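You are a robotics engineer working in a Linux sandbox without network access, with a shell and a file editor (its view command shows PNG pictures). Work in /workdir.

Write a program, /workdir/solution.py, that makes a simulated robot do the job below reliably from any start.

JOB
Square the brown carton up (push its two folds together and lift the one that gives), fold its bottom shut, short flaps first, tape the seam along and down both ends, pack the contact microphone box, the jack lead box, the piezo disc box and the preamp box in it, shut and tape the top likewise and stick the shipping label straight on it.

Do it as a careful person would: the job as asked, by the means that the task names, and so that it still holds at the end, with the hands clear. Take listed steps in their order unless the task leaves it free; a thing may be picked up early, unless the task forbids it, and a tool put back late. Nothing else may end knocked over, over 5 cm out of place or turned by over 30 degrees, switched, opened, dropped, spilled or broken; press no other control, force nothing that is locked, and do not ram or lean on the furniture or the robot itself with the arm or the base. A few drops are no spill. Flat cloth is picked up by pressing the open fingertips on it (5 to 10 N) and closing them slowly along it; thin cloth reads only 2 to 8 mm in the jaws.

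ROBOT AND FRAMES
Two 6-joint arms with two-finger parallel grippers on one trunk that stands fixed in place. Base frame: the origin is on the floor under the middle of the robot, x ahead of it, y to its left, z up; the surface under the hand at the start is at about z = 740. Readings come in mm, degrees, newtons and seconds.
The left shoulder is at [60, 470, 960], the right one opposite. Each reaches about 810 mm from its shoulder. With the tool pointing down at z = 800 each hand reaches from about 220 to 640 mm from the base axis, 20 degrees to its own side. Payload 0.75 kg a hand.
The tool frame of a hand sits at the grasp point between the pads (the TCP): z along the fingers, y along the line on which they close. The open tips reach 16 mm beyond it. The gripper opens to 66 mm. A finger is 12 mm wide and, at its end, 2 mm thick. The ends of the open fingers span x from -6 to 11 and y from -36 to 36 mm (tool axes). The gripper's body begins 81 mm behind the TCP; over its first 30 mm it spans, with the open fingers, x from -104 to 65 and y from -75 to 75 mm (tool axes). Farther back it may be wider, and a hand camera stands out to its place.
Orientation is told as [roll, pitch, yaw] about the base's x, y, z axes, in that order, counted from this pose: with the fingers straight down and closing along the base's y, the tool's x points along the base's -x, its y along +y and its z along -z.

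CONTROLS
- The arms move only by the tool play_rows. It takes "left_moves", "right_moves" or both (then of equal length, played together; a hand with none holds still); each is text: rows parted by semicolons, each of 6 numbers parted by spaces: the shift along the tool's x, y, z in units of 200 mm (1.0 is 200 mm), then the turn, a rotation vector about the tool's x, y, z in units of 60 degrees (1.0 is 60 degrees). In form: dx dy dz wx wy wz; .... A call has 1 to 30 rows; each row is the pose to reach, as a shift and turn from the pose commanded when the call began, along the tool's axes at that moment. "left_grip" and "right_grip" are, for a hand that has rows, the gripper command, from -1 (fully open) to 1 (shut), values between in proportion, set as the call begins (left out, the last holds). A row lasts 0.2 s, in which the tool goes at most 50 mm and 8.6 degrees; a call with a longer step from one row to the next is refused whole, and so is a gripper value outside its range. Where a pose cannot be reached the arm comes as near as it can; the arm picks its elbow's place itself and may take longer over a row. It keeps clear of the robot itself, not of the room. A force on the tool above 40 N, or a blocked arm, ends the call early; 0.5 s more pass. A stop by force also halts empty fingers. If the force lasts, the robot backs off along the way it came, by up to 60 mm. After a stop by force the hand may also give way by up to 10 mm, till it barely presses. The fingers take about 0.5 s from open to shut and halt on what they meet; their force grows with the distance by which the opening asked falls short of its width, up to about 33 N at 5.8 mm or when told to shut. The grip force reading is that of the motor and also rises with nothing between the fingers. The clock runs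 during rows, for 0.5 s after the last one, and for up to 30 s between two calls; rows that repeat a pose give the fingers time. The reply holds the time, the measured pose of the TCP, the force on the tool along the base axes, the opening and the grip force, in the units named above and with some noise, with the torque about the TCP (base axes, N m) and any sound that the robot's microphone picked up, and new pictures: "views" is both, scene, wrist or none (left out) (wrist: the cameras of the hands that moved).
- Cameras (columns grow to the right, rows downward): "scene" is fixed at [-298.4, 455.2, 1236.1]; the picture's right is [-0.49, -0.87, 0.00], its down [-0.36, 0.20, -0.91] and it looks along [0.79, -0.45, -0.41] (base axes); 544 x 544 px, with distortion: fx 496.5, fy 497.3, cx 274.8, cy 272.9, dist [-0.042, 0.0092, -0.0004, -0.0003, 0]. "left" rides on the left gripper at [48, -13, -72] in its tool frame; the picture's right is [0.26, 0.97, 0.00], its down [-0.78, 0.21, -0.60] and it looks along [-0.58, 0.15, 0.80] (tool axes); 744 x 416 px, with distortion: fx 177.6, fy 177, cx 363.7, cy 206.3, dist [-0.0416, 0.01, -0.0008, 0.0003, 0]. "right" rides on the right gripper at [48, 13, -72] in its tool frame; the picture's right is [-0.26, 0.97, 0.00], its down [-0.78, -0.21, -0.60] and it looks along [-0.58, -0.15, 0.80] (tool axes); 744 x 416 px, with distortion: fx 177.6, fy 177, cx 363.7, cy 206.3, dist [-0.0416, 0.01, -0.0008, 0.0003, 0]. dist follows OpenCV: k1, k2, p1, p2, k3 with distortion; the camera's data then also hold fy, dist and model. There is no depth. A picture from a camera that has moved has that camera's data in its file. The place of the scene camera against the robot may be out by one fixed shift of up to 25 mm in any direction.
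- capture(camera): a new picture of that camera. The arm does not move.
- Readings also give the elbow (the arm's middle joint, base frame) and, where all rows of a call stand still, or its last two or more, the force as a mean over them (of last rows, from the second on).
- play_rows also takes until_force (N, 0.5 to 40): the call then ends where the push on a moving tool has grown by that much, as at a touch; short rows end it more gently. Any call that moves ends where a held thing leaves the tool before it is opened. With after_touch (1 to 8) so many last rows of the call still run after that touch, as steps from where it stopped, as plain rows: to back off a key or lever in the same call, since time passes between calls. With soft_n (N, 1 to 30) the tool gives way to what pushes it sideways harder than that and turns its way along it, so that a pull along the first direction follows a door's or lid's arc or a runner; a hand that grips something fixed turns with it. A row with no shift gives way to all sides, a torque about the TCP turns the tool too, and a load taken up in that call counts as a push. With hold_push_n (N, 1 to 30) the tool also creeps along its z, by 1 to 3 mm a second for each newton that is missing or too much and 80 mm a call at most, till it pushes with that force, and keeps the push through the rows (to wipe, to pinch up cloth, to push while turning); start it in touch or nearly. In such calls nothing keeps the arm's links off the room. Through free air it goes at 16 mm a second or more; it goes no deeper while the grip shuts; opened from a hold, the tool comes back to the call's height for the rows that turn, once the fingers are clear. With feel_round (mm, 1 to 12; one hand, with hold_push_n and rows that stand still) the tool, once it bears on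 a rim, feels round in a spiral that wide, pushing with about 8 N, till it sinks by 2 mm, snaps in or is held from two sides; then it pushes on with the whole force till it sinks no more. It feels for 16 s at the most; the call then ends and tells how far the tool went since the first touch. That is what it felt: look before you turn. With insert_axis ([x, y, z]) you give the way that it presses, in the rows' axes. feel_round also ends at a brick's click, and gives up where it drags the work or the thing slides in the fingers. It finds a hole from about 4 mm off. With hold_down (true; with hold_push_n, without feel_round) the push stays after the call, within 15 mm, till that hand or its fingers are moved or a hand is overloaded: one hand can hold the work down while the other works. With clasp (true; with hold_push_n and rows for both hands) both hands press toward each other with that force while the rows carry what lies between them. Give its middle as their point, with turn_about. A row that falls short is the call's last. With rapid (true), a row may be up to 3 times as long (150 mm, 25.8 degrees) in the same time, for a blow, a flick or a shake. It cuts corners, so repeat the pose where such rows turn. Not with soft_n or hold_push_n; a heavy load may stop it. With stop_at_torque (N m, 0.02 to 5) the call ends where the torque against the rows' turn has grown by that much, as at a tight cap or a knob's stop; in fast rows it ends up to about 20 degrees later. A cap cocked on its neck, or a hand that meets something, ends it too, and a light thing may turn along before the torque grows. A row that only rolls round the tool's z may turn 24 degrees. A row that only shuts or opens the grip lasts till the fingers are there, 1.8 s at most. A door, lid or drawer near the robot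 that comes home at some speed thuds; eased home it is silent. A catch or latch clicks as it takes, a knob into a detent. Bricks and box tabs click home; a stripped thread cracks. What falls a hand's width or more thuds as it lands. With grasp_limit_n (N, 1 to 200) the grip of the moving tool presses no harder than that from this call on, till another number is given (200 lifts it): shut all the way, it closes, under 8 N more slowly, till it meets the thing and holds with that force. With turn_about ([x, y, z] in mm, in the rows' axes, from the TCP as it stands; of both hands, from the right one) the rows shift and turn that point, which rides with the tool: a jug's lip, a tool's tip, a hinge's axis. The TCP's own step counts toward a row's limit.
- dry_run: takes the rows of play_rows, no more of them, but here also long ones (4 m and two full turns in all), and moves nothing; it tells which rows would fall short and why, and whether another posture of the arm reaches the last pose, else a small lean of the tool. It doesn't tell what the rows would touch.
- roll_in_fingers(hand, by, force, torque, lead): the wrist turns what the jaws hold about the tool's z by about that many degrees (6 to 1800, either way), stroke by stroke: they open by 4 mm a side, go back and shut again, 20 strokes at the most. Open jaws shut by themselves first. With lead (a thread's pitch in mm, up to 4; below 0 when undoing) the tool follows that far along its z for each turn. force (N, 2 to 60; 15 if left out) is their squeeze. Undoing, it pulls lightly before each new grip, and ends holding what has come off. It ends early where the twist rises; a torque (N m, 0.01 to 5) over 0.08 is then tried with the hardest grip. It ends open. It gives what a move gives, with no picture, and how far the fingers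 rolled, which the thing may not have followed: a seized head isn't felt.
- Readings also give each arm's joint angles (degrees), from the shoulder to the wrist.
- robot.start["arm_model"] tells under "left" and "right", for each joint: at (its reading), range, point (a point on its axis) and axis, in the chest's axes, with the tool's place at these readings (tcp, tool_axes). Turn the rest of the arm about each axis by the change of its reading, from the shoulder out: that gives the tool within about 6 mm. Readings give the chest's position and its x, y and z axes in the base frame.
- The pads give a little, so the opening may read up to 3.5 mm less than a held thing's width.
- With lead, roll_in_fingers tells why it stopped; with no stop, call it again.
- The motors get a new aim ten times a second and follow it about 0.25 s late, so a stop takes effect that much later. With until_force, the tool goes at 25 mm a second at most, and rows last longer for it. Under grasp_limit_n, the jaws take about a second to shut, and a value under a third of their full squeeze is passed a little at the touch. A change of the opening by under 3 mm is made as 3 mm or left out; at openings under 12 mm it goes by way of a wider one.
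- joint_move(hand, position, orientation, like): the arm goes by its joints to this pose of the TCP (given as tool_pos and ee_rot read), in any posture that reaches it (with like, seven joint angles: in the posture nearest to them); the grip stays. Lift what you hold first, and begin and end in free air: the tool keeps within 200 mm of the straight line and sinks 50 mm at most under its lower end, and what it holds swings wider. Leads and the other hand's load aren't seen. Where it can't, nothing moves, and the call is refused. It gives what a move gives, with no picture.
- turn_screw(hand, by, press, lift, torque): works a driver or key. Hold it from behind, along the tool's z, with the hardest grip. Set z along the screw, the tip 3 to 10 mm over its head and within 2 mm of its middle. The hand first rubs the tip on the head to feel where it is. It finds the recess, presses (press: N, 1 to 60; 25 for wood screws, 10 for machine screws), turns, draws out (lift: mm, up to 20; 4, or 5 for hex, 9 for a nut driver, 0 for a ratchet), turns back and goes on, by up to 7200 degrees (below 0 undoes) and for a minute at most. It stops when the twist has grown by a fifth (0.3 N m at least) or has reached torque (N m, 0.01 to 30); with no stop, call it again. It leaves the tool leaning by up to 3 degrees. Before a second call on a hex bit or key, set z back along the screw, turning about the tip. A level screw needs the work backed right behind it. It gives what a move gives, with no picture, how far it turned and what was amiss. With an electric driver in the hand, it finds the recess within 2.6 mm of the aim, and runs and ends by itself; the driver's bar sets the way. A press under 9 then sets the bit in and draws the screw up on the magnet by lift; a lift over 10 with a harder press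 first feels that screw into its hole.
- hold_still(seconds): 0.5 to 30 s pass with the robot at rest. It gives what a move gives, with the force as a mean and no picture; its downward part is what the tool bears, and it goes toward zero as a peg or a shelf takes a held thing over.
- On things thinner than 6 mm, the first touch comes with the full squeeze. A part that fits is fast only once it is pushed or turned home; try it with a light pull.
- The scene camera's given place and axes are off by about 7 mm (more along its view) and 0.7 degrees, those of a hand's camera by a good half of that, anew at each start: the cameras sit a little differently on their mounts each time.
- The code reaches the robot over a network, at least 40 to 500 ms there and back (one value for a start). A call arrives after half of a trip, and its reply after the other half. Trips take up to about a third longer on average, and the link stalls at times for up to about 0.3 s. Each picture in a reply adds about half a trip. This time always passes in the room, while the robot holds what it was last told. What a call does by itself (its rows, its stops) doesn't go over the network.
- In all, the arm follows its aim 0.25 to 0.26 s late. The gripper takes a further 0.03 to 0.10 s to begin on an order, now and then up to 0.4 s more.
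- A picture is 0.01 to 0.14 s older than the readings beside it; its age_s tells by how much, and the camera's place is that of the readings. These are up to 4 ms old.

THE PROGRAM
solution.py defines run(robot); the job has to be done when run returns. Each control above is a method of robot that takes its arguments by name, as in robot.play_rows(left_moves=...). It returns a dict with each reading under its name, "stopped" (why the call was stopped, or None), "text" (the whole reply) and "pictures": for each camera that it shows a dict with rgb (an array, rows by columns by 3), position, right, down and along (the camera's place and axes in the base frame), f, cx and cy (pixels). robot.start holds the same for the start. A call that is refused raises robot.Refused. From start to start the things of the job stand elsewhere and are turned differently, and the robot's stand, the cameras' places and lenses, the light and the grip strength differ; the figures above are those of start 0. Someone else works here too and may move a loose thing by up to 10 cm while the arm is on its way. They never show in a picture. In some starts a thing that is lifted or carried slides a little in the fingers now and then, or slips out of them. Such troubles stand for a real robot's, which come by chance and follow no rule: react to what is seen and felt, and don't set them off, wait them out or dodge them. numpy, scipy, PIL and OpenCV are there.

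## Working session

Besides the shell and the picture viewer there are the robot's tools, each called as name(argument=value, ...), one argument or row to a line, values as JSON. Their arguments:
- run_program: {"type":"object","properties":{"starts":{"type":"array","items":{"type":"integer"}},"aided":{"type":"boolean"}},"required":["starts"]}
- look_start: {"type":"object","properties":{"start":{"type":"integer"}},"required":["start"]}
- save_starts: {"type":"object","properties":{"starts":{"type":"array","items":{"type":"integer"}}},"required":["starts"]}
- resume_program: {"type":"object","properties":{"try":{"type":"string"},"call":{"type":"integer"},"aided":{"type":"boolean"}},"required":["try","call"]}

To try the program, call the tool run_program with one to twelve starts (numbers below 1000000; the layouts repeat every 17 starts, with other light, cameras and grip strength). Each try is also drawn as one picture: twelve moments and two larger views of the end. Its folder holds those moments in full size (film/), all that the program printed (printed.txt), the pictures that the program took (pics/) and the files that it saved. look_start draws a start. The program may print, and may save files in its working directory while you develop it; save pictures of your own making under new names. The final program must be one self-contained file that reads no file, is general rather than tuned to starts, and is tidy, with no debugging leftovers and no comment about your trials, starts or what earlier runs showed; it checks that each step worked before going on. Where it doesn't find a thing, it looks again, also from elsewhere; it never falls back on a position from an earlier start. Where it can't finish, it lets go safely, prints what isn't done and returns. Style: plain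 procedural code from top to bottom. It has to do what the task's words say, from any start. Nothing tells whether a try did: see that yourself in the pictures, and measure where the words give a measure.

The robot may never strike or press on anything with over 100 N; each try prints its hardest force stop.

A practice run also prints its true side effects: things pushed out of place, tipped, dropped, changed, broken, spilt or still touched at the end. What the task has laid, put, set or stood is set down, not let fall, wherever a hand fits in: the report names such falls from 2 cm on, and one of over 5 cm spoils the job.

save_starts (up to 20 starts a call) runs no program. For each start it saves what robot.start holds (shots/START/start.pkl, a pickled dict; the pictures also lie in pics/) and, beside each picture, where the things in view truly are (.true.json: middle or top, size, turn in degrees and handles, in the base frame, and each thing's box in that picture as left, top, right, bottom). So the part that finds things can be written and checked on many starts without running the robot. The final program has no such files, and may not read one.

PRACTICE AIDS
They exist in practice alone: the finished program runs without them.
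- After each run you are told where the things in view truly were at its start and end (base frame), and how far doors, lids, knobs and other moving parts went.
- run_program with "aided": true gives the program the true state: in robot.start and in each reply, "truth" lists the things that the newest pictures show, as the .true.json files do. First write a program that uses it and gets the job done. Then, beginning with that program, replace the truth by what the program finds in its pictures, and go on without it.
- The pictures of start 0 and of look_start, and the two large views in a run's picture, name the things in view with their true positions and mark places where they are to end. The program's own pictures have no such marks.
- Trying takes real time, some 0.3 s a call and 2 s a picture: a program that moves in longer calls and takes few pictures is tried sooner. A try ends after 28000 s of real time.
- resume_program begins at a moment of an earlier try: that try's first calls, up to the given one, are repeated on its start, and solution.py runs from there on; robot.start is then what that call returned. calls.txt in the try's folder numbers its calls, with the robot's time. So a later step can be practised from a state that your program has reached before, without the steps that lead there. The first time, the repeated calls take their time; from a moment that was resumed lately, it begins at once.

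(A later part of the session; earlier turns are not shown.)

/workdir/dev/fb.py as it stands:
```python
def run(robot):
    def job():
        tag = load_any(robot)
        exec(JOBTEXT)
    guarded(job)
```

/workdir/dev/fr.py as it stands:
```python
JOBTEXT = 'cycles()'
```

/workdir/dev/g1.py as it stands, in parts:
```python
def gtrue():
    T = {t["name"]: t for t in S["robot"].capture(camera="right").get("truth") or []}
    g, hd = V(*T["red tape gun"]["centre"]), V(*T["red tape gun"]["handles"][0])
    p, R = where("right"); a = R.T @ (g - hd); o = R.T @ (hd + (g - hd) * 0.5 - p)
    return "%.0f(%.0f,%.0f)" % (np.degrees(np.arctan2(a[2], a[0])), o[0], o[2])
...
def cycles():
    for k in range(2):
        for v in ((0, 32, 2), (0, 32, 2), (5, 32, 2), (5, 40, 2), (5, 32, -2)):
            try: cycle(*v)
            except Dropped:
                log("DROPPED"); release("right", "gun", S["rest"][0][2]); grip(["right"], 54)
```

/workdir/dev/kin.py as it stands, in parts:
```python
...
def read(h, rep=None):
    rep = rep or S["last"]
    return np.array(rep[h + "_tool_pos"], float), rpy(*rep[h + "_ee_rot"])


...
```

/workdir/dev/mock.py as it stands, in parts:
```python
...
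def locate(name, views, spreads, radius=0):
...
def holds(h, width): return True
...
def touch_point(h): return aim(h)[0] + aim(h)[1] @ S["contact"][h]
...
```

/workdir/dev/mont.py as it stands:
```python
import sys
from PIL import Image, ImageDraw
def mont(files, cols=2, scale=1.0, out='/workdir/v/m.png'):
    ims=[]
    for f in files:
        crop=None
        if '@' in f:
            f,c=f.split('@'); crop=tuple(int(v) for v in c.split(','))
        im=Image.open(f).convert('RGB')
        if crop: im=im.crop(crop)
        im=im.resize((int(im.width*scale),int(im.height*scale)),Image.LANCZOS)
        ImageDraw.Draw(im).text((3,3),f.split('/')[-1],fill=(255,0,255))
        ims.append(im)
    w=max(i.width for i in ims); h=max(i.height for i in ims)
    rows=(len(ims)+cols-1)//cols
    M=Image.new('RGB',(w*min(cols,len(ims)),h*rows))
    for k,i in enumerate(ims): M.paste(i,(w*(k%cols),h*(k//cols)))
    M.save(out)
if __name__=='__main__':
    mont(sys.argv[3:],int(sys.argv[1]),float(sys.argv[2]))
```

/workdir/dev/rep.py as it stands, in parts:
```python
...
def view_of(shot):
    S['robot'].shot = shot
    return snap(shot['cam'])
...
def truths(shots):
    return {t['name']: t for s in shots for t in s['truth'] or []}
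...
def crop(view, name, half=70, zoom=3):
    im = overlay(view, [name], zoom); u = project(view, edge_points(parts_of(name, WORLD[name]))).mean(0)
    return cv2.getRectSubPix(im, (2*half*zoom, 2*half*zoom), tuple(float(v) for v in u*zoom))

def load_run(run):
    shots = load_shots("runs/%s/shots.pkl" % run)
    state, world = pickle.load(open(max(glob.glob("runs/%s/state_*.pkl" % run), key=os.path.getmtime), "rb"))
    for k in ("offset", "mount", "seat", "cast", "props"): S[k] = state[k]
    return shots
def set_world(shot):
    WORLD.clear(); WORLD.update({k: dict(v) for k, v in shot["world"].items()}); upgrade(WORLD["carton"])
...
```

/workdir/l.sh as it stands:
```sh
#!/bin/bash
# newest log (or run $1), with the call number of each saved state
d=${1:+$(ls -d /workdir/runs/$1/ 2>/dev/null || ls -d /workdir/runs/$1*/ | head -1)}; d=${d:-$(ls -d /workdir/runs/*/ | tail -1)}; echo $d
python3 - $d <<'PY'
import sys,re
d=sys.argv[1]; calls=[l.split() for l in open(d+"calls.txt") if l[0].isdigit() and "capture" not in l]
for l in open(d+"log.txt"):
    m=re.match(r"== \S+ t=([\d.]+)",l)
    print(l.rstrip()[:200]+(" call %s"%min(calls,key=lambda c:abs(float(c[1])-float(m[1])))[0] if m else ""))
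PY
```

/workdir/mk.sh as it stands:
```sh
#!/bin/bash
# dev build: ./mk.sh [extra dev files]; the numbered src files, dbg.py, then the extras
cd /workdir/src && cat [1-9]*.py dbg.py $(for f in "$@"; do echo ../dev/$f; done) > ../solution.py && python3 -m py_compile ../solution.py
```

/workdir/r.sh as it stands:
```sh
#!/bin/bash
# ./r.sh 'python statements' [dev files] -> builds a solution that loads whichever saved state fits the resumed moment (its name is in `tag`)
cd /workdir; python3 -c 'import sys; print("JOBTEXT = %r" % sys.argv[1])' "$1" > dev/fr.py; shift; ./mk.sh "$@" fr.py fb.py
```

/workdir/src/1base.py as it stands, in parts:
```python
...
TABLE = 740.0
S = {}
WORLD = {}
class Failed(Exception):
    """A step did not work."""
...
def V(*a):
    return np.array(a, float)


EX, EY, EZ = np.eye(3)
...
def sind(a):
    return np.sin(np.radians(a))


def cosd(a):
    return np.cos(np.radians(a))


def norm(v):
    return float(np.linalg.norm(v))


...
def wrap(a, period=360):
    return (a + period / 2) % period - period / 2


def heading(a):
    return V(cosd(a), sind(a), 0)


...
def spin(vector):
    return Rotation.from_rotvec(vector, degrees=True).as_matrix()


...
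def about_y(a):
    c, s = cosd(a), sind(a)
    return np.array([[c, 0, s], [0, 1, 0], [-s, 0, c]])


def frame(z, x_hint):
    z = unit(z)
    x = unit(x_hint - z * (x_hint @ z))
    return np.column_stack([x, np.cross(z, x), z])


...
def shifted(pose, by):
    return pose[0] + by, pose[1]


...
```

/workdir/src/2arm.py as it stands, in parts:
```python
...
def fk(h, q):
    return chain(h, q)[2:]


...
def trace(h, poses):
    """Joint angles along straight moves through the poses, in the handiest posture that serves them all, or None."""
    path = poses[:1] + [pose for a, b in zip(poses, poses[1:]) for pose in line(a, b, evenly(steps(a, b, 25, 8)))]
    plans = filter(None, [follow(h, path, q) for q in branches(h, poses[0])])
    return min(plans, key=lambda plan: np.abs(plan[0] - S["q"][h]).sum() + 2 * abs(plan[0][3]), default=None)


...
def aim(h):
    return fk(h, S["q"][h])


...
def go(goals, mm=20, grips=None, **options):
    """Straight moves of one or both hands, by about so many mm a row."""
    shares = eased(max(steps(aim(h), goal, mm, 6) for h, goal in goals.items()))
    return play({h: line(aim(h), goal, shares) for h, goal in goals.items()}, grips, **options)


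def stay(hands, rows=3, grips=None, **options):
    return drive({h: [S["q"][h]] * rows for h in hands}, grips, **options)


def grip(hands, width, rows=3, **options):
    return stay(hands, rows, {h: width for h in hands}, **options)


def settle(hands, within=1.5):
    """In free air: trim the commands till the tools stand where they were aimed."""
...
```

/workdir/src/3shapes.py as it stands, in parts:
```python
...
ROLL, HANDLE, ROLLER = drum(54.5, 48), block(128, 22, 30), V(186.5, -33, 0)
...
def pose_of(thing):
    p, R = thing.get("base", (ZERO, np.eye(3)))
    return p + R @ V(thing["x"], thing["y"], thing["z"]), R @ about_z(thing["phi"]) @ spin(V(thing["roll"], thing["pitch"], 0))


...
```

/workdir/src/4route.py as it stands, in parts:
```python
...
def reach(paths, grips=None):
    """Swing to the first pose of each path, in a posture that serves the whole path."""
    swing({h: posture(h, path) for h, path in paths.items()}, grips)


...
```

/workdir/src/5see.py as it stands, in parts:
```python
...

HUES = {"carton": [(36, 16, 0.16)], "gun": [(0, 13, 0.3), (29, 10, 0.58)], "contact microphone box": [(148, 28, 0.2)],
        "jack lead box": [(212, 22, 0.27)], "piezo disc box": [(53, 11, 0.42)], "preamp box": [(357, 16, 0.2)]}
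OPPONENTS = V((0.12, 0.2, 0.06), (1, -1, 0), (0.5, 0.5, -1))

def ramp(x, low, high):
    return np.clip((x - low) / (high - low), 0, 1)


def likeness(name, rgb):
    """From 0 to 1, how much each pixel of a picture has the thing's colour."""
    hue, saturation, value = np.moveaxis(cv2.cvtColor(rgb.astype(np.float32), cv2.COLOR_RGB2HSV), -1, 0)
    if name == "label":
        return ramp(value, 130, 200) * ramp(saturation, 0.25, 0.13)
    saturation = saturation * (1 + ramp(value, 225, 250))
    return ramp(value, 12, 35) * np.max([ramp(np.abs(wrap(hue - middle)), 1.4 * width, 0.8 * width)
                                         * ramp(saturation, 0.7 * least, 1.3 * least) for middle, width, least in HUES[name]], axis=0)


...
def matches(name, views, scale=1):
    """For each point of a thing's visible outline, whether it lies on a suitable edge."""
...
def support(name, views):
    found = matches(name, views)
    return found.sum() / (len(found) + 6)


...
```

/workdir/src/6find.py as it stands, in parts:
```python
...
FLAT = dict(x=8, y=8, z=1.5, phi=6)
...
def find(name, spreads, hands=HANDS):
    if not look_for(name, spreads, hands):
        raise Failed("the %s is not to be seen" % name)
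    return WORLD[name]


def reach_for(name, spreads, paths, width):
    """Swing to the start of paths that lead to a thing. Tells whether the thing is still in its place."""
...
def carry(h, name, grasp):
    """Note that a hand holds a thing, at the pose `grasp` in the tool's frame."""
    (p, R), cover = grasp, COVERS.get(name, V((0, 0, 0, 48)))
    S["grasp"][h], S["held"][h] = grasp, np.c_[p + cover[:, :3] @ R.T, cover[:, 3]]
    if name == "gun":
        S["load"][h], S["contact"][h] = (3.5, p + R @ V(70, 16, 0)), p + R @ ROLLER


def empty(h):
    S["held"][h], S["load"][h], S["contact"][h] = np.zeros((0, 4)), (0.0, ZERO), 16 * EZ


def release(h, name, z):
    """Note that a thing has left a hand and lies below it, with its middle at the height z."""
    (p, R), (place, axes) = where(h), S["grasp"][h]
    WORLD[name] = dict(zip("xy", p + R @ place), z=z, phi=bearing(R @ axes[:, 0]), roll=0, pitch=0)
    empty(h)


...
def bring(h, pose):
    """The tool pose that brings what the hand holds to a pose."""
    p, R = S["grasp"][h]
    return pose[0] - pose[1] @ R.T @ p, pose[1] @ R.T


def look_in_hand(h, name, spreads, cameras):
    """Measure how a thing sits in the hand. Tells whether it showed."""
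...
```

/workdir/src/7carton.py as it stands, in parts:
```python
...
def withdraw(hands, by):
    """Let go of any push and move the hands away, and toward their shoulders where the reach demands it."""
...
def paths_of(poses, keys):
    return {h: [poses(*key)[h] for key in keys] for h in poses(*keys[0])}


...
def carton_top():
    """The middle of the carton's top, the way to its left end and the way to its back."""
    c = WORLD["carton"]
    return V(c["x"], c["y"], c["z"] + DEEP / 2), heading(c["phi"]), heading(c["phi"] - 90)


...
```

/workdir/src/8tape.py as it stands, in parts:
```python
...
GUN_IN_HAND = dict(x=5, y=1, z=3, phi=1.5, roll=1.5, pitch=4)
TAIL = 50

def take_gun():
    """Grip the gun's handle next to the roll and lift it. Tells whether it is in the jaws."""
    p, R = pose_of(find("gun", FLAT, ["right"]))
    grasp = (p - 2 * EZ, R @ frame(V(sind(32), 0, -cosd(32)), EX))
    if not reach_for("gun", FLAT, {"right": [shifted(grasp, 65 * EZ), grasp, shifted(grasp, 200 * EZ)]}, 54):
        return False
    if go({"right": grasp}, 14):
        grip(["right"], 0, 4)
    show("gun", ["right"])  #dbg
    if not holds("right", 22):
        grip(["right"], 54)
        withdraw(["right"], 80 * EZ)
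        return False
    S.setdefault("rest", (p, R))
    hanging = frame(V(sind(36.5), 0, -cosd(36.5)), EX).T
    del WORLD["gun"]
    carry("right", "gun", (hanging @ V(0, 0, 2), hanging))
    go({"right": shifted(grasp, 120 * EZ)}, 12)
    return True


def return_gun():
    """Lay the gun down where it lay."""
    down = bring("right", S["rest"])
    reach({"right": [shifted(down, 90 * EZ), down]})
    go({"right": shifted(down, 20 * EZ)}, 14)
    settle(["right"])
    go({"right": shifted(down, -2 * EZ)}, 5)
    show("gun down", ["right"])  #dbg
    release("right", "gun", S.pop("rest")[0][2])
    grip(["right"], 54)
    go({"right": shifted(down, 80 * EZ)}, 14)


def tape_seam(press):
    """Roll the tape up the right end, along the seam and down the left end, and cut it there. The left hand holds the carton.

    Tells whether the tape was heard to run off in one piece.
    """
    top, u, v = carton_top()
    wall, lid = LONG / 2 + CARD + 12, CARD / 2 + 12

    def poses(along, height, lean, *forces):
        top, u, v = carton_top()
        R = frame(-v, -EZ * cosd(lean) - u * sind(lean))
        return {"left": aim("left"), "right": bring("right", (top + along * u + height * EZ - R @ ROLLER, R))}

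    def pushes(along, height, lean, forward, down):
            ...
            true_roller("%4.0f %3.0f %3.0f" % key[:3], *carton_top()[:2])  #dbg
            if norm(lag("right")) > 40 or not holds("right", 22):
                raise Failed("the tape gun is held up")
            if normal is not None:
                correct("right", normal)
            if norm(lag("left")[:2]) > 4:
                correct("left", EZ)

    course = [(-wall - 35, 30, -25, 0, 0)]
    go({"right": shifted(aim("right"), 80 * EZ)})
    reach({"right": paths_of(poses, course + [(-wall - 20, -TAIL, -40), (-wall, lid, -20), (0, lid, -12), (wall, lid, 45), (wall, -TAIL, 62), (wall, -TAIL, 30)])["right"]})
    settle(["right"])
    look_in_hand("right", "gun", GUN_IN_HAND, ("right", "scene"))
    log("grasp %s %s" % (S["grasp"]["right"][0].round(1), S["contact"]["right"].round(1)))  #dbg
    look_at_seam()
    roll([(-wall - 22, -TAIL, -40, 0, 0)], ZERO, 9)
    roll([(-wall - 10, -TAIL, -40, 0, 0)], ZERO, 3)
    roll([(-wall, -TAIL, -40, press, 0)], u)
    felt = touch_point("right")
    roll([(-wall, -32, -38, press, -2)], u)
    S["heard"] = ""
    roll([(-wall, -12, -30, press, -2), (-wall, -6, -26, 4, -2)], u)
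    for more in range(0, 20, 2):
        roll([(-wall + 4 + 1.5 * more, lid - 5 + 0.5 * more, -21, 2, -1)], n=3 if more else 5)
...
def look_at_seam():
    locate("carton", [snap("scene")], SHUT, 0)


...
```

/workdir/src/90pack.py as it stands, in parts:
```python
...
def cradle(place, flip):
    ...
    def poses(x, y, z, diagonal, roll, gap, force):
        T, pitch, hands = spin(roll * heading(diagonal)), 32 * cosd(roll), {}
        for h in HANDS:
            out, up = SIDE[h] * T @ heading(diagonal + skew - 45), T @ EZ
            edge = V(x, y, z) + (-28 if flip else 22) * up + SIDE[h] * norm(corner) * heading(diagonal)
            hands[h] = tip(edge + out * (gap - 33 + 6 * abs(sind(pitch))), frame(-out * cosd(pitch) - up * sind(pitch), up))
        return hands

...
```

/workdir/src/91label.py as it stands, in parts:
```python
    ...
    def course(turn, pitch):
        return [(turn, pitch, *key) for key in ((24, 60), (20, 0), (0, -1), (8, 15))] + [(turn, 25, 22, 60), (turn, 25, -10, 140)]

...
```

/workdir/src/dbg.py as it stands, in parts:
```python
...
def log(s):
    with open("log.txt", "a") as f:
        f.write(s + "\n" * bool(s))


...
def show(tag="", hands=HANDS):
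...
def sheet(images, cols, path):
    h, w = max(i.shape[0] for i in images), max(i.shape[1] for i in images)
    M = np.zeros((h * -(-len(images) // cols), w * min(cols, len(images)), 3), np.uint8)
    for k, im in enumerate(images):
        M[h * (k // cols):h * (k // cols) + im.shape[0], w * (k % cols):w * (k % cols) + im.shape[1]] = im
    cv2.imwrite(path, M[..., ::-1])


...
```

resume_program(
  try="078_start1",
  call=147,
  aided=true,
)

```text
start 1: the program ran to its end; ended at 506 s after 113 calls; force stops 0; side effects: pk carton back bottom is still touched; pk carton front bottom is still touched; picture: runs/079_start1/film.png
truly, at the start (base frame, mm): brown carton middle [475.0, 35.0, 742.0], turned -90.0 degrees; contact microphone box middle [589.0, 403.0, 766.0], turned 26.0 degrees; brown carton inside top [432.0, 35.0, 818.0], turned -90.0 degrees; jack lead box middle [510.0, 260.0, 765.0], turned 84.0 degrees; piezo disc box middle [629.0, 251.0, 760.0], turned -130.0 degrees; preamp box middle [358.0, 365.0, 766.0], turned 18.0 degrees; shipping label middle [500.0, -476.0, 815.0], turned -92.0 degrees; order board middle [466.0, 313.0, 744.0], turned -99.0 degrees; brown carton back bottom flap middle [388.0, -115.0, 751.0], turned to 0.0 degrees (shut 90.0, open 0.0); brown carton front bottom flap middle [388.0, 35.0, 742.0], turned to 0.0 degrees (shut 90.0, open 0.0); brown carton left bottom flap middle [392.0, 65.0, 748.0], turned to 0.0 degrees (shut 90.0, open 0.0); brown carton back wall middle [475.0, -115.0, 751.0], turned to 178.0 degrees (shut 90.0, open 0.0); brown carton left wall middle [475.0, 65.0, 748.0], turned to 2.0 degrees (shut 90.0, open 0.0); brown carton left top flap middle [557.0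, 65.0, 748.0], turned to 0.0 degrees (shut 90.0, open 0.0); brown carton back top flap middle [561.0, -115.0, 751.0], turned to 0.0 degrees (shut 90.0, open 0.0); brown carton front top flap middle [561.0, 35.0, 742.0], turned to 0.0 degrees (shut 90.0, open 0.0)
truly, at the end (base frame, mm): brown carton middle [354.0, -89.0, 864.0], turned -35.0 degrees; contact microphone box middle [589.0, 403.0, 766.0], turned 26.0 degrees; brown carton inside top [399.0, -26.0, 906.0], turned -35.0 degrees; jack lead box middle [510.0, 260.0, 765.0], turned 84.0 degrees; piezo disc box middle [629.0, 251.0, 760.0], turned -130.0 degrees; preamp box middle [358.0, 365.0, 766.0], turned 18.0 degrees; shipping label middle [500.0, -476.0, 815.0], turned -92.0 degrees; brown carton left bottom flap middle [341.0, 16.0, 908.0], turned to 89.5 degrees (shut 90.0, open 0.0); brown carton back bottom flap middle [416.0, 9.0, 916.0], turned to 84.5 degrees (shut 90.0, open 0.0); brown carton front bottom flap middle [376.0, -58.0, 916.0], turned to 84.4 degrees (shut 90.0, open 0.0); brown carton right bottom flap middle [452.0, -65.0, 908.0], turned to 89.5 degrees (shut 90.0, open 0.0); brown carton left wall middle [309.0, 37.0, 864.0], turned to 92.0 degrees (shut 90.0, open 0.0); brown carton back wall middle [438.0, 40.0, 864.0], turned to 88.0 degrees (shut 90.0, open 0.0); brown carton right wall middle [484.0, -86.0, 864.0], turned to 92.0 degrees (shut 90.0, open 0.0); brown carton left top flap middle [308.0, 38.0, 781.0], turned to -1.2 degrees (shut 90.0, open 0.0); brown carton back top flap middle [436.0, 37.0, 778.0], turned to 5.3 degrees (shut 90.0, open 0.0)
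truly, parts that move: brown carton back bottom flap turns from 90 (shut) to 0 (open) degrees: 0 at the start, -7.1 to 90.3 on the way, 84.5 at the end; brown carton front bottom flap turns from 90 (shut) to 0 (open) degrees: 0 at the start, -1 to 90.3 on the way, 84.4 at the end; brown carton left bottom flap turns from 90 (shut) to 0 (open) degrees: 0 at the start, 0 to 148.6 on the way, 89.5 at the end; brown carton back wall turns from 90 (shut) to 0 (open) degrees: 178 at the start, 87.8 to 178 on the way, 88 at the end; brown carton left wall turns from 90 (shut) to 0 (open) degrees: 2 at the start, 2 to 92.2 on the way, 92 at the end; brown carton left top flap turns from 90 (shut) to 0 (open) degrees: 0 at the start, -1.4 to 0 on the way, -1.2 at the end; brown carton back top flap turns from 90 (shut) to 0 (open) degrees: 0 at the start, 0 to 8.6 on the way, 5.3 at the end; brown carton front top flap turns from 90 (shut) to 0 (open) degrees: 0 at the start, 0 to 10.4 on the way, 6.8 at the end
```

```bash
cd /workdir && ./l.sh | cut -c1-170 | grep -v "see#.*phi [0-9]*$"
```

```text
/workdir/runs/079_start1/
loaded 078_start1/state_shut.pkl 0.04
gx 0 pitch 32 deep 2 w 21.9 F 33: 32(4,-1) 39(6,0) 52(10,-0) 52(9,0) 53(10,0)
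  see#6 gun 0.66 [5,0,-0] phi -0 tilt 18 || err [-4, -5, -2] yaw -11 tilt 20
gun down t=360.6 | r [429,-342,765] off [0,0,1] F [-4,-1,3] w 21.9
gx 0 pitch 32 deep 2 w 21.9 F 33: 32(3,-1) 39(4,-1) 53(8,-1) 53(8,-1) 53(8,-0)
  see#12 gun 0.77 [3,0,0] phi -0 tilt 20 || err [-3, -5, -1] yaw -11 tilt 21
gun down t=414.2 | r [432,-341,766] off [1,0,2] F [-4,-1,5] w 21.9
gx 5 pitch 32 deep 2 w 21.7 F 33: 32(-1,-3) 32(-3,-3) 32(-1,-3) 32(-1,-4) 32(-2,-3)
  see#18 gun 0.64 [-1,0,-2] phi 0 tilt 1 || err [-3, -4, 0] yaw -11 tilt 0
gun down t=462.5 | r [439,-339,768] off [0,0,2] F [-6,-3,4] w 21.7
   !! 495.7 stopped in row 5 (right hand): the held thing left the tool; the commanded pose is now the measured one
DROPPED
try: cycle(*v) | reach({"right": [shifted(grasp, 65 * EZ), grasp, shifted(grasp, 200 * EZ)]}, {"right": 54}) | swing({h: posture(h, path) for h, path in paths.items()}, g
```

```bash
cd /workdir && tail -22 runs/079_start1/calls.txt | cut -c1-200; tail -3 runs/079_start1/log.txt; ls runs/079_start1/pics | tail -8; ls runs/079_start1/film
```

```text
239 472.6 s capture
240 472.9 s capture
241 475.9 s play_rows
242 476.0 s capture
243 476.3 s capture
244 481.1 s play_rows
245 484.7 s play_rows
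246 486.7 s play_rows
247 487.8 s play_rows
248 488.8 s play_rows
249 489.9 s play_rows
250 491.5 s play_rows
251 491.7 s capture
252 493.4 s play_rows
253 493.5 s capture
254 495.7 s play_rows
255 496.9 s play_rows
256 497.8 s joint_move
257 501.7 s play_rows
258 505.3 s play_rows
259 505.5 s capture
260 505.7 s capture
DROPPED
  see#24 gun 0.57* [428,-362,768] phi 14
try: cycle(*v) | reach({"right": [shifted(grasp, 65 * EZ), grasp, shifted(grasp, 200 * EZ)]}, {"right": 54}) | swing({h: posture(h, path) for h, path in paths.items()}, grips) | raise Failed("an arm has no posture for the next step") | <run_path>.Failed: an arm has no posture for the next step
291_right.json
291_right.png
293_right.json
293_right.png
300_right.json
300_right.png
301_scene.json
301_scene.png
00_216s.png
01_244s.png
02_288s.png
03_317s.png
04_339s.png
05_368s.png
06_396s.png
07_425s.png
08_429s.png
09_455s.png
10_502s.png
11_506s.png
```

```bash
cd /workdir && ls runs/079_start1/pics | grep png | tail -14 | tr '\n' ' '; python3 dev/mont.py 3 0.6 $(ls runs/079_start1/pics/*.png | tail -6)
```

```text
262_right.png 264_right.png 266_right.png 269_right.png 270_right.png 271_scene.png 279_right.png 280_scene.png 282_right.png 283_scene.png 291_right.png 293_right.png 300_right.png 301_scene.png 
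```

View /workdir/v/m.png

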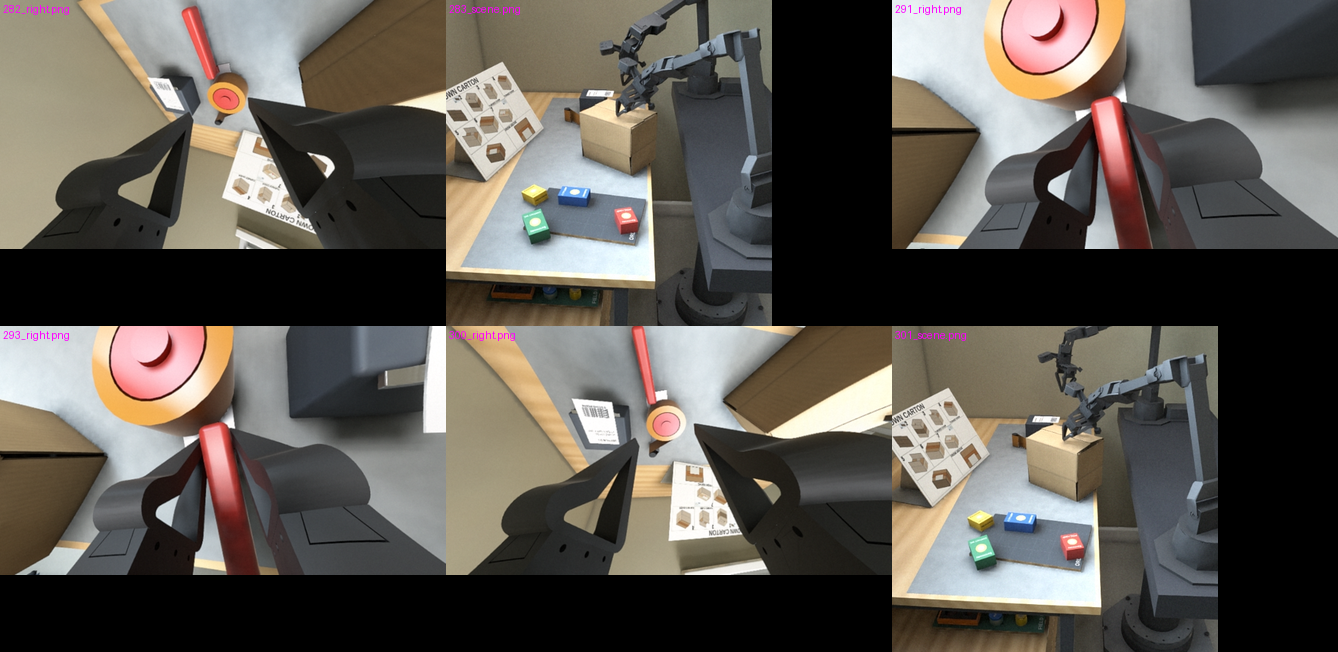

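```bash
cd /workdir && cat >> dev/g1.py <<'EOF'
def margins(combos):
    p, R = pose_of(find("gun", FLAT, ["right"]))
    for gx, pitch, deep in combos:
        grasp = (p + R @ V(gx, 0, -deep), R @ frame(V(sind(pitch), 0, -cosd(pitch)), EX))
        try: reach({"right": [shifted(grasp, 45 * EZ), grasp]}, {"right": 54})
        except Failed: log("unreachable %s" % [gx, pitch, deep]); continue
        go({"right": grasp}, 14); settle(["right"], 1)
        s = "gx %d pitch %d deep %d:" % (gx, pitch, deep)
        for force in (200, 27, 22, 17):
            grip(["right"], 0, 6, grasp_limit_n=force)
            a = gtrue()
            S["load"]["right"] = (3.5, V(55, 16, 40))
            go({"right": shifted(grasp, 18 * EZ)}, 6); stay(["right"], 3)
            b = gtrue()
            s += " | F%.0f %s>%s" % (S["last"]["right_gripper_force"], a, b)
            go({"right": shifted(grasp, 0 * EZ)}, 6); empty("right"); stay(["right"], 2)
            grip(["right"], 40, grasp_limit_n=200); settle(["right"], 1)
            if int(b.split("(")[0]) - int(a.split("(")[0]) > 2: break
        log(s)
        grip(["right"], 54); go({"right": shifted(grasp, 70 * EZ)}, 14)
        p, R = pose_of(find("gun", FLAT, ["right"]))
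EOF
./r.sh 'margins([(0,32,2),(5,32,2),(5,32,7),(5,32,12),(5,32,-3),(0,32,8),(6,40,6),(9,36,8)])' g1.py
```

```text
(no output)
```

resume_program(
  try="075_start3",
  call=94,
  aided=true,
)

```text
start 3: the program ran to its end; ended at 735 s after 293 calls; force stops 0; side effects: none; picture: runs/080_start3/film.png
truly, at the start (base frame, mm): brown carton middle [425.0, 85.0, 742.0], turned -90.0 degrees; contact microphone box middle [596.0, 409.0, 767.0], turned -77.0 degrees; brown carton inside top [382.0, 85.0, 818.0], turned -90.0 degrees; jack lead box middle [487.0, 449.0, 765.0], turned -171.0 degrees; piezo disc box middle [566.0, 288.0, 763.0], turned -48.0 degrees; preamp box middle [464.0, 299.0, 766.0], turned 98.0 degrees; shipping label middle [448.0, -424.0, 815.0], turned -102.0 degrees; brown carton back bottom flap middle [338.0, -65.0, 751.0], turned to 0.0 degrees (shut 90.0, open 0.0); brown carton back wall middle [425.0, -65.0, 751.0], turned to 178.0 degrees (shut 90.0, open 0.0); brown carton front bottom flap middle [338.0, 85.0, 742.0], turned to 0.0 degrees (shut 90.0, open 0.0); brown carton left bottom flap middle [342.0, 115.0, 748.0], turned to 0.0 degrees (shut 90.0, open 0.0); brown carton left wall middle [425.0, 115.0, 748.0], turned to 2.0 degrees (shut 90.0, open 0.0); brown carton back top flap middle [511.0, -65.0, 751.0], turned to 0.0 degrees (shut 90.0, open 0.0); brown carton front top flap middle [511.0, 85.0, 742.0], turned to 0.0 degrees (shut 90.0, open 0.0); brown carton left top flap middle [507.0, 115.0, 748.0], turned to 0.0 degrees (shut 90.0, open 0.0); order board middle [464.0, 355.0, 744.0], turned -84.0 degrees
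truly, at the end (base frame, mm): brown carton middle [311.0, -36.0, 864.0], turned -79.0 degrees; contact microphone box middle [596.0, 409.0, 767.0], turned -77.0 degrees; jack lead box middle [487.0, 449.0, 765.0], turned -171.0 degrees; piezo disc box middle [566.0, 288.0, 763.0], turned -48.0 degrees; preamp box middle [464.0, 299.0, 766.0], turned 98.0 degrees; shipping label middle [448.0, -424.0, 815.0], turned -102.0 degrees; brown carton left bottom flap middle [367.0, 79.0, 946.0], turned to 1.1 degrees (shut 90.0, open 0.0); brown carton front bottom flap middle [311.0, -36.0, 950.0], turned to 0.1 degrees (shut 90.0, open 0.0); brown carton back bottom flap middle [468.0, -14.0, 950.0], turned to -6.7 degrees (shut 90.0, open 0.0); brown carton right bottom flap middle [407.0, -131.0, 946.0], turned to -0.4 degrees (shut 90.0, open 0.0); brown carton left wall middle [367.0, 80.0, 864.0], turned to 86.8 degrees (shut 90.0, open 0.0); brown carton right wall middle [407.0, -130.0, 864.0], turned to 86.8 degrees (shut 90.0, open 0.0); red tape gun middle [439.0, -285.0, 769.0], turned 14.0 degrees; brown carton back wall middle [463.0, -15.0, 864.0], turned to 93.2 degrees (shut 90.0, open 0.0); label feeder middle [473.0, -429.0, 777.0], turned -102.0 degrees; brown carton right top flap middle [407.0, -130.0, 782.0], turned to 1.1 degrees (shut 90.0, open 0.0)
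truly, parts that move: brown carton back bottom flap turns from 90 (shut) to 0 (open) degrees: 0 at the start, -23.3 to 0 on the way, -6.7 at the end; brown carton back wall turns from 90 (shut) to 0 (open) degrees: 178 at the start, 45 to 178 on the way, 93.2 at the end; brown carton front bottom flap turns from 90 (shut) to 0 (open) degrees: 0 at the start, 0 to 0.2 on the way, 0.1 at the end; brown carton left bottom flap turns from 90 (shut) to 0 (open) degrees: 0 at the start, -0.4 to 2.7 on the way, 1.1 at the end; brown carton left wall turns from 90 (shut) to 0 (open) degrees: 2 at the start, 2 to 135 on the way, 86.8 at the end; brown carton back top flap turns from 90 (shut) to 0 (open) degrees: 0 at the start, -1.4 to 0 on the way, -0.5 at the end; brown carton front top flap turns from 90 (shut) to 0 (open) degrees: 0 at the start, 0 to 2.2 on the way, 0.9 at the end; brown carton left top flap turns from 90 (shut) to 0 (open) degrees: 0 at the start, -1.7 to 0 on the way, -1.4 at the end
```

```bash
cd /workdir && ./l.sh | cut -c1-170 | grep -v "see#"
```

```text
/workdir/runs/080_start3/
loaded 075_start3/state_s3.pkl 0.01
gx 0 pitch 32 deep 2: | F33 32(-1,-2)>33(-1,-2) | F26 32(-0,-2)>32(-1,-2) | F20 32(1,-2)>40(3,-3)
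gx 5 pitch 32 deep 2: | F34 32(-4,-4)>32(-4,-4) | F26 32(-1,-4)>39(2,-4)
gx 5 pitch 32 deep 7: | F33 32(0,-8)>33(0,-8) | F26 32(2,-8)>38(4,-8)
gx 5 pitch 32 deep 12: | F33 33(4,-11)>33(4,-10) | F26 32(4,-10)>32(5,-10) | F19 32(6,-10)>36(6,-9)
gx 5 pitch 32 deep -3: | F33 32(-4,0)>31(-3,0) | F26 32(-6,-0)>33(-6,-0) | F20 32(-5,0)>38(-5,-0)
gx 0 pitch 32 deep 8: | F33 32(6,-6)>32(6,-6) | F27 32(3,-7)>37(4,-7)
gx 6 pitch 40 deep 6: | F33 40(0,-8)>41(1,-8) | F26 40(1,-8)>44(3,-7)
gx 9 pitch 36 deep 8: | F33 36(-3,-12)>37(-2,-12) | F26 36(-2,-10)>36(-1,-10) | F19 36(-1,-10)>42(2,-11)
```

```bash
cd /workdir && cat >> dev/g1.py <<'EOF'
def stops(combos):
    p, R = pose_of(find("gun", FLAT, ["right"]))
    for gx, pitch, deep in combos:
        grasp = (p + R @ V(gx, 0, -deep), R @ frame(V(sind(pitch), 0, -cosd(pitch)), EX))
        reach({"right": [shifted(grasp, 65 * EZ), grasp]}, {"right": 54})
        go({"right": grasp}, 14); settle(["right"], 1)
        s = "gx %d pitch %d deep %d:" % (gx, pitch, deep)
        grip(["right"], 0, 6, grasp_limit_n=17)
        s += " " + gtrue()
        S["load"]["right"] = (3.5, V(55, 16, 40))
        go({"right": shifted(grasp, 95 * EZ)}, 8); s += " " + gtrue()
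        grip(["right"], 0, 4, grasp_limit_n=200); s += " " + gtrue()
        go({"right": shifted(grasp, 30 * EZ)}, 8); s += " " + gtrue(); empty("right")
        go({"right": shifted(grasp, -2 * EZ)}, 5); s += " " + gtrue()
        log(s); show("down", ["right"])
        grip(["right"], 54); go({"right": shifted(grasp, 70 * EZ)}, 14)
        p, R = pose_of(find("gun", FLAT, ["right"]))
EOF
./r.sh 'stops([(0,32,2),(4,32,7),(7,32,7),(4,32,11),(8,32,11)])' g1.py
```

```text
(no output)
```

resume_program(
  try="075_start3",
  call=94,
  aided=true,
)

```text
start 3: the program ran to its end; ended at 422 s after 91 calls; force stops 0; side effects: none; picture: runs/081_start3/film.png
truly, at the start (base frame, mm): brown carton middle [425.0, 85.0, 742.0], turned -90.0 degrees; contact microphone box middle [596.0, 409.0, 767.0], turned -77.0 degrees; brown carton inside top [382.0, 85.0, 818.0], turned -90.0 degrees; jack lead box middle [487.0, 449.0, 765.0], turned -171.0 degrees; piezo disc box middle [566.0, 288.0, 763.0], turned -48.0 degrees; preamp box middle [464.0, 299.0, 766.0], turned 98.0 degrees; shipping label middle [448.0, -424.0, 815.0], turned -102.0 degrees; brown carton back bottom flap middle [338.0, -65.0, 751.0], turned to 0.0 degrees (shut 90.0, open 0.0); brown carton back wall middle [425.0, -65.0, 751.0], turned to 178.0 degrees (shut 90.0, open 0.0); brown carton front bottom flap middle [338.0, 85.0, 742.0], turned to 0.0 degrees (shut 90.0, open 0.0); brown carton left bottom flap middle [342.0, 115.0, 748.0], turned to 0.0 degrees (shut 90.0, open 0.0); brown carton left wall middle [425.0, 115.0, 748.0], turned to 2.0 degrees (shut 90.0, open 0.0); brown carton back top flap middle [511.0, -65.0, 751.0], turned to 0.0 degrees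 (shut 90.0, open 0.0); brown carton front top flap middle [511.0, 85.0, 742.0], turned to 0.0 degrees (shut 90.0, open 0.0); brown carton left top flap middle [507.0, 115.0, 748.0], turned to 0.0 degrees (shut 90.0, open 0.0); order board middle [464.0, 355.0, 744.0], turned -84.0 degrees
truly, at the end (base frame, mm): brown carton middle [311.0, -36.0, 864.0], turned -79.0 degrees; contact microphone box middle [596.0, 409.0, 767.0], turned -77.0 degrees; brown carton inside top [386.0, -21.0, 906.0], turned -79.0 degrees; jack lead box middle [487.0, 449.0, 765.0], turned -171.0 degrees; piezo disc box middle [566.0, 288.0, 763.0], turned -48.0 degrees; preamp box middle [464.0, 299.0, 766.0], turned 98.0 degrees; shipping label middle [448.0, -424.0, 815.0], turned -102.0 degrees; brown carton left bottom flap middle [367.0, 79.0, 946.0], turned to 1.1 degrees (shut 90.0, open 0.0); brown carton front bottom flap middle [311.0, -36.0, 950.0], turned to 0.1 degrees (shut 90.0, open 0.0); brown carton right bottom flap middle [407.0, -131.0, 946.0], turned to -0.4 degrees (shut 90.0, open 0.0); brown carton back bottom flap middle [468.0, -14.0, 950.0], turned to -6.7 degrees (shut 90.0, open 0.0); brown carton right wall middle [407.0, -130.0, 864.0], turned to 86.8 degrees (shut 90.0, open 0.0); brown carton left wall middle [367.0, 80.0, 864.0], turned to 86.8 degrees (shut 90.0, open 0.0); red tape gun middle [418.0, -248.0, 769.0], turned 5.0 degrees; brown carton back wall middle [463.0, -15.0, 864.0], turned to 93.2 degrees (shut 90.0, open 0.0); brown carton right top flap middle [407.0, -130.0, 782.0], turned to 1.1 degrees (shut 90.0, open 0.0)
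truly, parts that move: brown carton back bottom flap turns from 90 (shut) to 0 (open) degrees: 0 at the start, -6.7 to 0 on the way, -6.7 at the end; brown carton back wall turns from 90 (shut) to 0 (open) degrees: 178 at the start, 93.2 to 178 on the way, 93.2 at the end; brown carton front bottom flap turns from 90 (shut) to 0 (open) degrees: 0 at the start, 0 to 0.1 on the way, 0.1 at the end; brown carton left bottom flap turns from 90 (shut) to 0 (open) degrees: 0 at the start, 0 to 1.1 on the way, 1.1 at the end; brown carton left wall turns from 90 (shut) to 0 (open) degrees: 2 at the start, 2 to 86.8 on the way, 86.8 at the end; brown carton back top flap turns from 90 (shut) to 0 (open) degrees: 0 at the start, 0 to 0 on the way, 0 at the end; brown carton front top flap turns from 90 (shut) to 0 (open) degrees: 0 at the start, 0 to 0 on the way, 0 at the end; brown carton left top flap turns from 90 (shut) to 0 (open) degrees: 0 at the start, -1.4 to 0 on the way, -1.4 at the end
```

```bash
cd /workdir && ./l.sh | cut -c1-170
```

```text
/workdir/runs/081_start3/
loaded 075_start3/state_s3.pkl 0.01
  see#2 gun 0.82 [376,-287,770] phi 10 tilt 0 || err [0, -3, 1] yaw -1 tilt 0
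gx 0 pitch 32 deep 2: 32(1,-2) 53(7,-2) 53(6,-2) 44(3,-3) 32(-0,-2)
down t=260.0 | r [377,-287,767] off [2,0,1] F [-6,-5,12] w 21.8
  see#4 gun 0.83 [376,-286,770] phi 9 tilt 0 || err [-1, -3, 1] yaw -1 tilt 0
gx 4 pitch 32 deep 7: 32(-2,-8) 50(5,-9) 51(5,-9) 43(2,-9) 32(-3,-8)
down t=297.0 | r [382,-284,764] off [1,2,3] F [-6,-5,12] w 21.8
  see#6 gun 0.82 [375,-284,770] phi 9 tilt 0 || err [-1, -3, 1] yaw -1 tilt 0
gx 7 pitch 32 deep 7: 32(-4,-10) 50(4,-11) 50(4,-11) 43(1,-11) 32(-4,-10)
down t=335.2 | r [382,-282,763] off [0,1,2] F [-6,-3,9] w 21.8
  see#8 gun 0.83 [374,-284,770] phi 8 tilt 0 || err [0, -4, 1] yaw -1 tilt 0
gx 4 pitch 32 deep 11: 32(2,-12) 48(8,-11) 47(9,-11) 43(6,-11) 32(2,-11)
down t=373.6 | r [379,-281,759] off [1,2,2] F [-6,-4,10] w 21.8
  see#10 gun 0.82 [374,-276,770] phi 6 tilt 0 || err [-1, -3, 1] yaw -1 tilt 0
gx 8 pitch 32 deep 11: 32(-2,-13) 48(6,-14) 48(6,-14) 43(3,-14) 32(-2,-13)
down t=410.5 | r [382,-274,759] off [0,1,2] F [-6,-4,10] w 21.8
  see#12 gun 0.81 [373,-273,770] phi 4 tilt 0 || err [-1, -4, 1] yaw -1 tilt 0
```

```bash
cd /workdir && cat > dev/d2.py <<'EOF'
exec(open('dev/rep.py').read())
shots = load_run("078_start1")
ims=[]
for k in (12,13,14,15,36,38,39,40):
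    s = shots[k]; set_world(shots[16] if k < 20 and "gun" in shots[16]["world"] and "base" not in shots[16]["world"]["gun"] else s)
    if k<20: WORLD["gun"].update(x=434,y=-340,phi=10,z=769)
    else: WORLD["gun"].update(x=440,y=-340,phi=10,z=769)
    v = view_of(s); print(k, s['cam'], matches("gun",[v]).mean().round(2), len(matches("gun",[v])))
    half = 45 if s['cam']=='scene' else 90
    ims.append(crop(v,"gun",half,360//(2*half)))
sheet(ims,4,'v/m.png')
EOF
python3 dev/d2.py
```

```text
12 right 0.64 89
13 scene nan 0
14 right 0.67 102
15 scene nan 0
36 right 0.58 89
38 right 0.89 95
39 scene 0.08 12
40 right 0.71 102/workdir/dev/d2.py:8: RuntimeWarning: Mean of empty slice.
  v = view_of(s); print(k, s['cam'], matches("gun",[v]).mean().round(2), len(matches("gun",[v])))
numpy/_core/_methods.py:144: RuntimeWarning: invalid value encountered in scalar divide
  ret = ret.dtype.type(ret / rcount)
```

View /workdir/v/m.png

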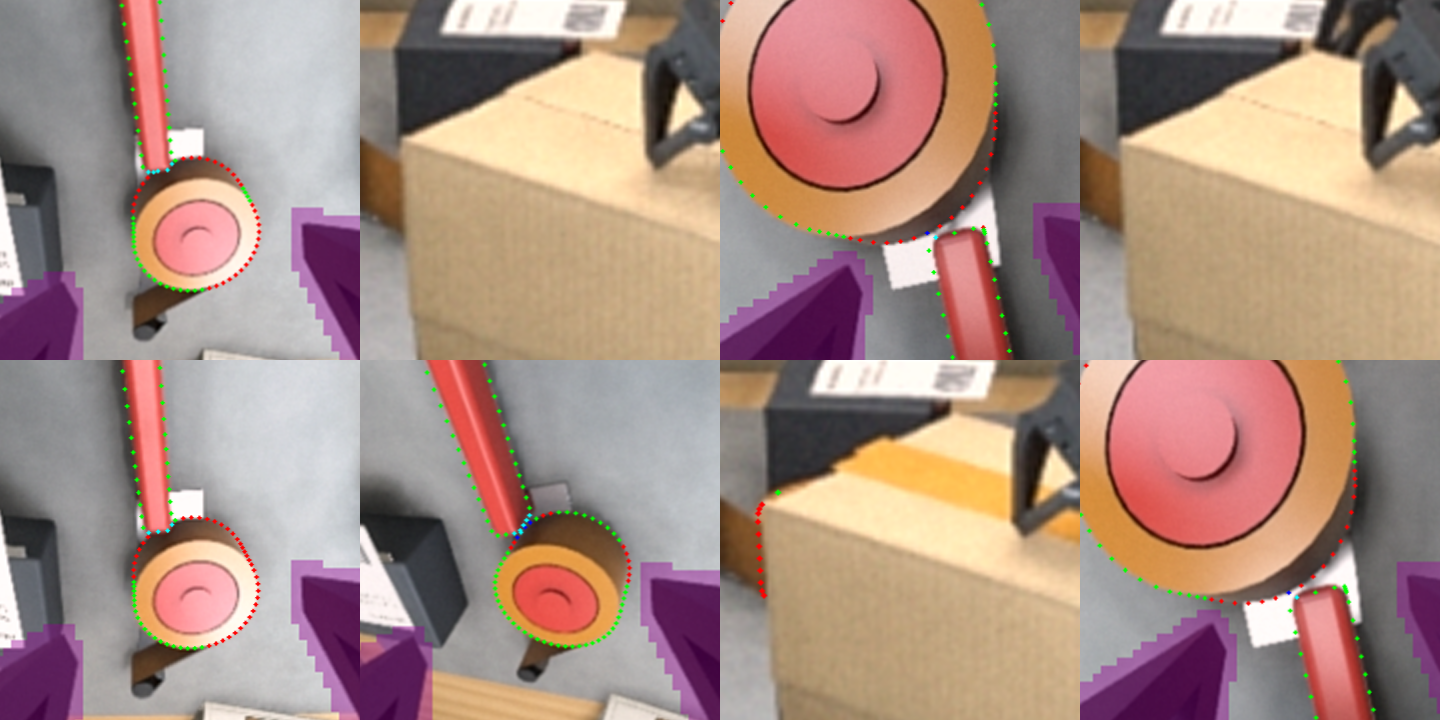

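```bash
cd /workdir && python3 - <<'EOF'
import re
def sub(path, a, b, n=1):
    s = open(path).read(); assert s.count(a) >= 1, (path, a); assert n == 0 or s.count(a) == n, (path, a, s.count(a)); open(path, "w").write(s.replace(a, b))
open("dev/ed.py", "w").write('''def sub(path, a, b, n=1):
    path = "/workdir/src/" + path + ".py" if "/" not in path else path
    s = open(path).read(); assert s.count(a) >= 1, (path, a); assert n == 0 or s.count(a) == n, (path, a, s.count(a)); open(path, "w").write(s.replace(a, b))
''')
exec(open("dev/ed.py").read())
sub("5see", '''HUES = {"carton": [(36, 16, 0.16)], "gun": [(0, 13, 0.3), (29, 10, 0.58)], "contact microphone box": [(148, 28, 0.2)],
        "jack lead box": [(212, 22, 0.27)], "piezo disc box": [(53, 11, 0.42)], "preamp box": [(357, 16, 0.2)]}
''', '''HUES = {"carton": [(36, 16, 0.16, 1)], "gun": [(0, 13, 0.3, 1), (29, 10, 0.58, 1), (27, 14, 0.13, 0.4)],
        "contact microphone box": [(148, 28, 0.2, 1)], "jack lead box": [(212, 22, 0.27, 1)],
        "piezo disc box": [(53, 11, 0.42, 1)], "preamp box": [(357, 16, 0.2, 1)]}
''')
sub("5see", '''    return ramp(value, 12, 35) * np.max([ramp(np.abs(wrap(hue - middle)), 1.4 * width, 0.8 * width)
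                                         * ramp(saturation, 0.7 * least, 1.3 * least) for middle, width, least in HUES[name]], axis=0)
''', '''    shades = [weight * ramp(np.abs(wrap(hue - middle)), 1.4 * width, 0.8 * width) * ramp(saturation, 0.7 * least, 1.3 * least)
              for middle, width, least, weight in HUES[name]]
    return ramp(value, 12, 35) * np.max(shades, axis=0)
''')
EOF
cat > dev/d4.py <<'EOF'
exec(open('dev/rep.py').read())
new = list(HUES["gun"])
for run in ("078_start1", "079_start1", "077_start3"):
    shots = load_run(run); out = []
    for k, s in enumerate(shots[:-1]):
        if s['cam'] == 'right' and shots[k+1]['cam'] == 'scene' and "gun" in s['world'] and "red tape gun" in truths([s]) and (abs(s['world']['gun'].get('z')) < 20 or norm(fk('right', s['motors']['right'])[0][:2] - V(400,-340)) < 140):
            res = []
            for hues in (new[:2], new):
                HUES["gun"] = hues; set_world(s); vs = [view_of(s), view_of(shots[k+1])]
                inhand = "base" in WORLD["gun"]
                locate("gun", vs, GUN_IN_HAND if inhand else FLAT, 0); g = WORLD["gun"]
                res.append((support("gun", vs), V(g['x'], g['y'], g['phi'], g['pitch'])))
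            out.append("%d%s %.2f>%.2f d%.1f" % (k, "h" * inhand, res[0][0], res[1][0], np.abs(res[0][1] - res[1][1]).max()))
    print(run, " | ".join(out))
EOF
python3 dev/d4.py
```

```text
078_start1 14 0.67>0.85 d0.2 | 16h 0.70>0.77 d0.3 | 40 0.61>0.85 d0.1 | 42h 0.67>0.75 d0.2 | 57 0.68>0.88 d0.2 | 59h 0.67>0.76 d0.3 | 74 0.70>0.89 d0.1 | 87 0.70>0.89 d0.2Traceback (most recent call last):
  File "/workdir/dev/d4.py", line 4, in <module>
    shots = load_run(run); out = []
  File "<string>", line 43, in load_run
ValueError: max() iterable argument is empty
```

```bash
cd /workdir && python3 - <<'EOF'
exec(open("dev/ed.py").read())
s = open("src/8tape.py").read()
a, b = s.index("def take_gun"), s.index("def tape_seam")
s = s[:a] + '''def take_gun():
    """Grip the gun's handle next to the roll and lift it. Tells whether it is in the jaws.

    Its weight may turn it in the jaws till its tail rests on the hand.
    """
    p, R = pose_of(find("gun", FLAT, ["right"]))
    grasp = (p + R @ V(4, 0, -7), R @ frame(V(sind(32), 0, -cosd(32)), EX))
    if not reach_for("gun", FLAT, {"right": [shifted(grasp, 70 * EZ), grasp, shifted(grasp, 200 * EZ)]}, 54):
        return False
    if go({"right": grasp}, 14):
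        settle(["right"])
        grip(["right"], 0, 4)
    show("gun", ["right"])  #dbg
    if S.get("weak"): grip(["right"], 0, 6, grasp_limit_n=17)  #dbg
    if not holds("right", 22):
        grip(["right"], 54)
        withdraw(["right"], 80 * EZ)
        return False
    S.setdefault("rest", grasp)
    hanging = frame(V(sind(41), 0, -cosd(41)), EX).T
    del WORLD["gun"]
    carry("right", "gun", (hanging @ V(-1, 0, 8), hanging))
    go({"right": shifted(grasp, 150 * EZ)}, 12)
    if S.get("weak"): grip(["right"], 0, 4, grasp_limit_n=200)  #dbg
    look_in_hand("right", "gun", GUN_IN_HAND, ("right", "scene"))
    return True


def return_gun():
    """Lay the gun down where it lay."""
    down = S["rest"]
    reach({"right": [shifted(down, 120 * EZ), down]})
    go({"right": shifted(down, 70 * EZ)}, 14)
    settle(["right"])
    go({"right": shifted(down, 15 * EZ)}, 8)
    release("right", "gun", TABLE + 29)
    go({"right": shifted(S.pop("rest"), -2 * EZ)}, 5)
    show("gun down", ["right"])  #dbg
    grip(["right"], 54)
    go({"right": shifted(down, 80 * EZ)}, 14)


''' + s[b:]
open("src/8tape.py", "w").write(s)
sub("8tape", '''    def poses(along, height, lean, *forces):
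        top, u, v = carton_top()
        R = frame(-v, -EZ * cosd(lean) - u * sind(lean))
        return {"left": aim("left"), "right": bring("right", (top + along * u + height * EZ - R @ ROLLER, R))}
''', '''    def poses(along, height, lean, *forces):
        top, u, v = carton_top()
        R = frame(-v, -EZ * cosd(lean) - u * sind(lean)) @ about_y(cant)
        return {"left": aim("left"), "right": bring("right", (top + along * u + height * EZ - R @ ROLLER, R))}
''')
sub("8tape", '''    course = [(-wall - 35, 30, -25, 0, 0)]
    go({"right": shifted(aim("right"), 80 * EZ)})
    reach({"right": paths_of(poses, course + [(-wall - 20, -TAIL, -40), (-wall, lid, -20), (0, lid, -12), (wall, lid, 45), (wall, -TAIL, 62), (wall, -TAIL, 30)])["right"]})
    settle(["right"])
    look_in_hand("right", "gun", GUN_IN_HAND, ("right", "scene"))
    log("grasp %s %s" % (S["grasp"]["right"][0].round(1), S["contact"]["right"].round(1)))  #dbg
    look_at_seam()
''', '''    course = [(-wall - 30, 25, -32, 0, 0)]
    outline = course + [(-wall - 22, -TAIL, -40), (-wall, lid, -20), (0, lid, -12), (wall, lid, 45), (wall, -TAIL, 59), (wall, -TAIL, 30)]
    go({"right": shifted(aim("right"), 50 * EZ)})
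    for _ in range(2):
        for cant in range(S.get("cant", 0), 16, 3):
            plan = trace("right", paths_of(poses, outline)["right"])
            if plan and min(q[2] for q in plan) > 40:
                break
        reach({"right": paths_of(poses, outline)["right"]})
        settle(["right"])
        if not look_in_hand("right", "gun", GUN_IN_HAND, ("right", "scene")):
            raise Failed("the tape gun is not to be seen in the hand")
        log("cant %d grasp %s %s" % (cant, S["grasp"]["right"][0].round(1), S["contact"]["right"].round(1)))  #dbg
        look_at_seam()
        if norm(touch_point("right") - (poses(*course[0])["right"][0] + poses(*course[0])["right"][1] @ S["contact"]["right"])) < 15:
            break
''')
sub("92run", '''            release("right", "gun", S["rest"][0][2])
''', '''            release("right", "gun", TABLE + 29)
''')
sub("90pack", '''T, pitch, hands = spin(roll * heading(diagonal)), 32 * cosd(roll), {}''', '''T, pitch, hands = spin(roll * heading(diagonal)), 32 * cosd(roll) if flip else 55, {}''')
EOF
./r.sh 'S["weak"]=1; S["cant"]=9; log(str(with_gun(7.5))); withdraw(["left"], 50 * EZ + 40 * carton_top()[2]); find("carton", NEARLY_SHUT); log(str(tails_show()))'
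```

```text
(no output)
```

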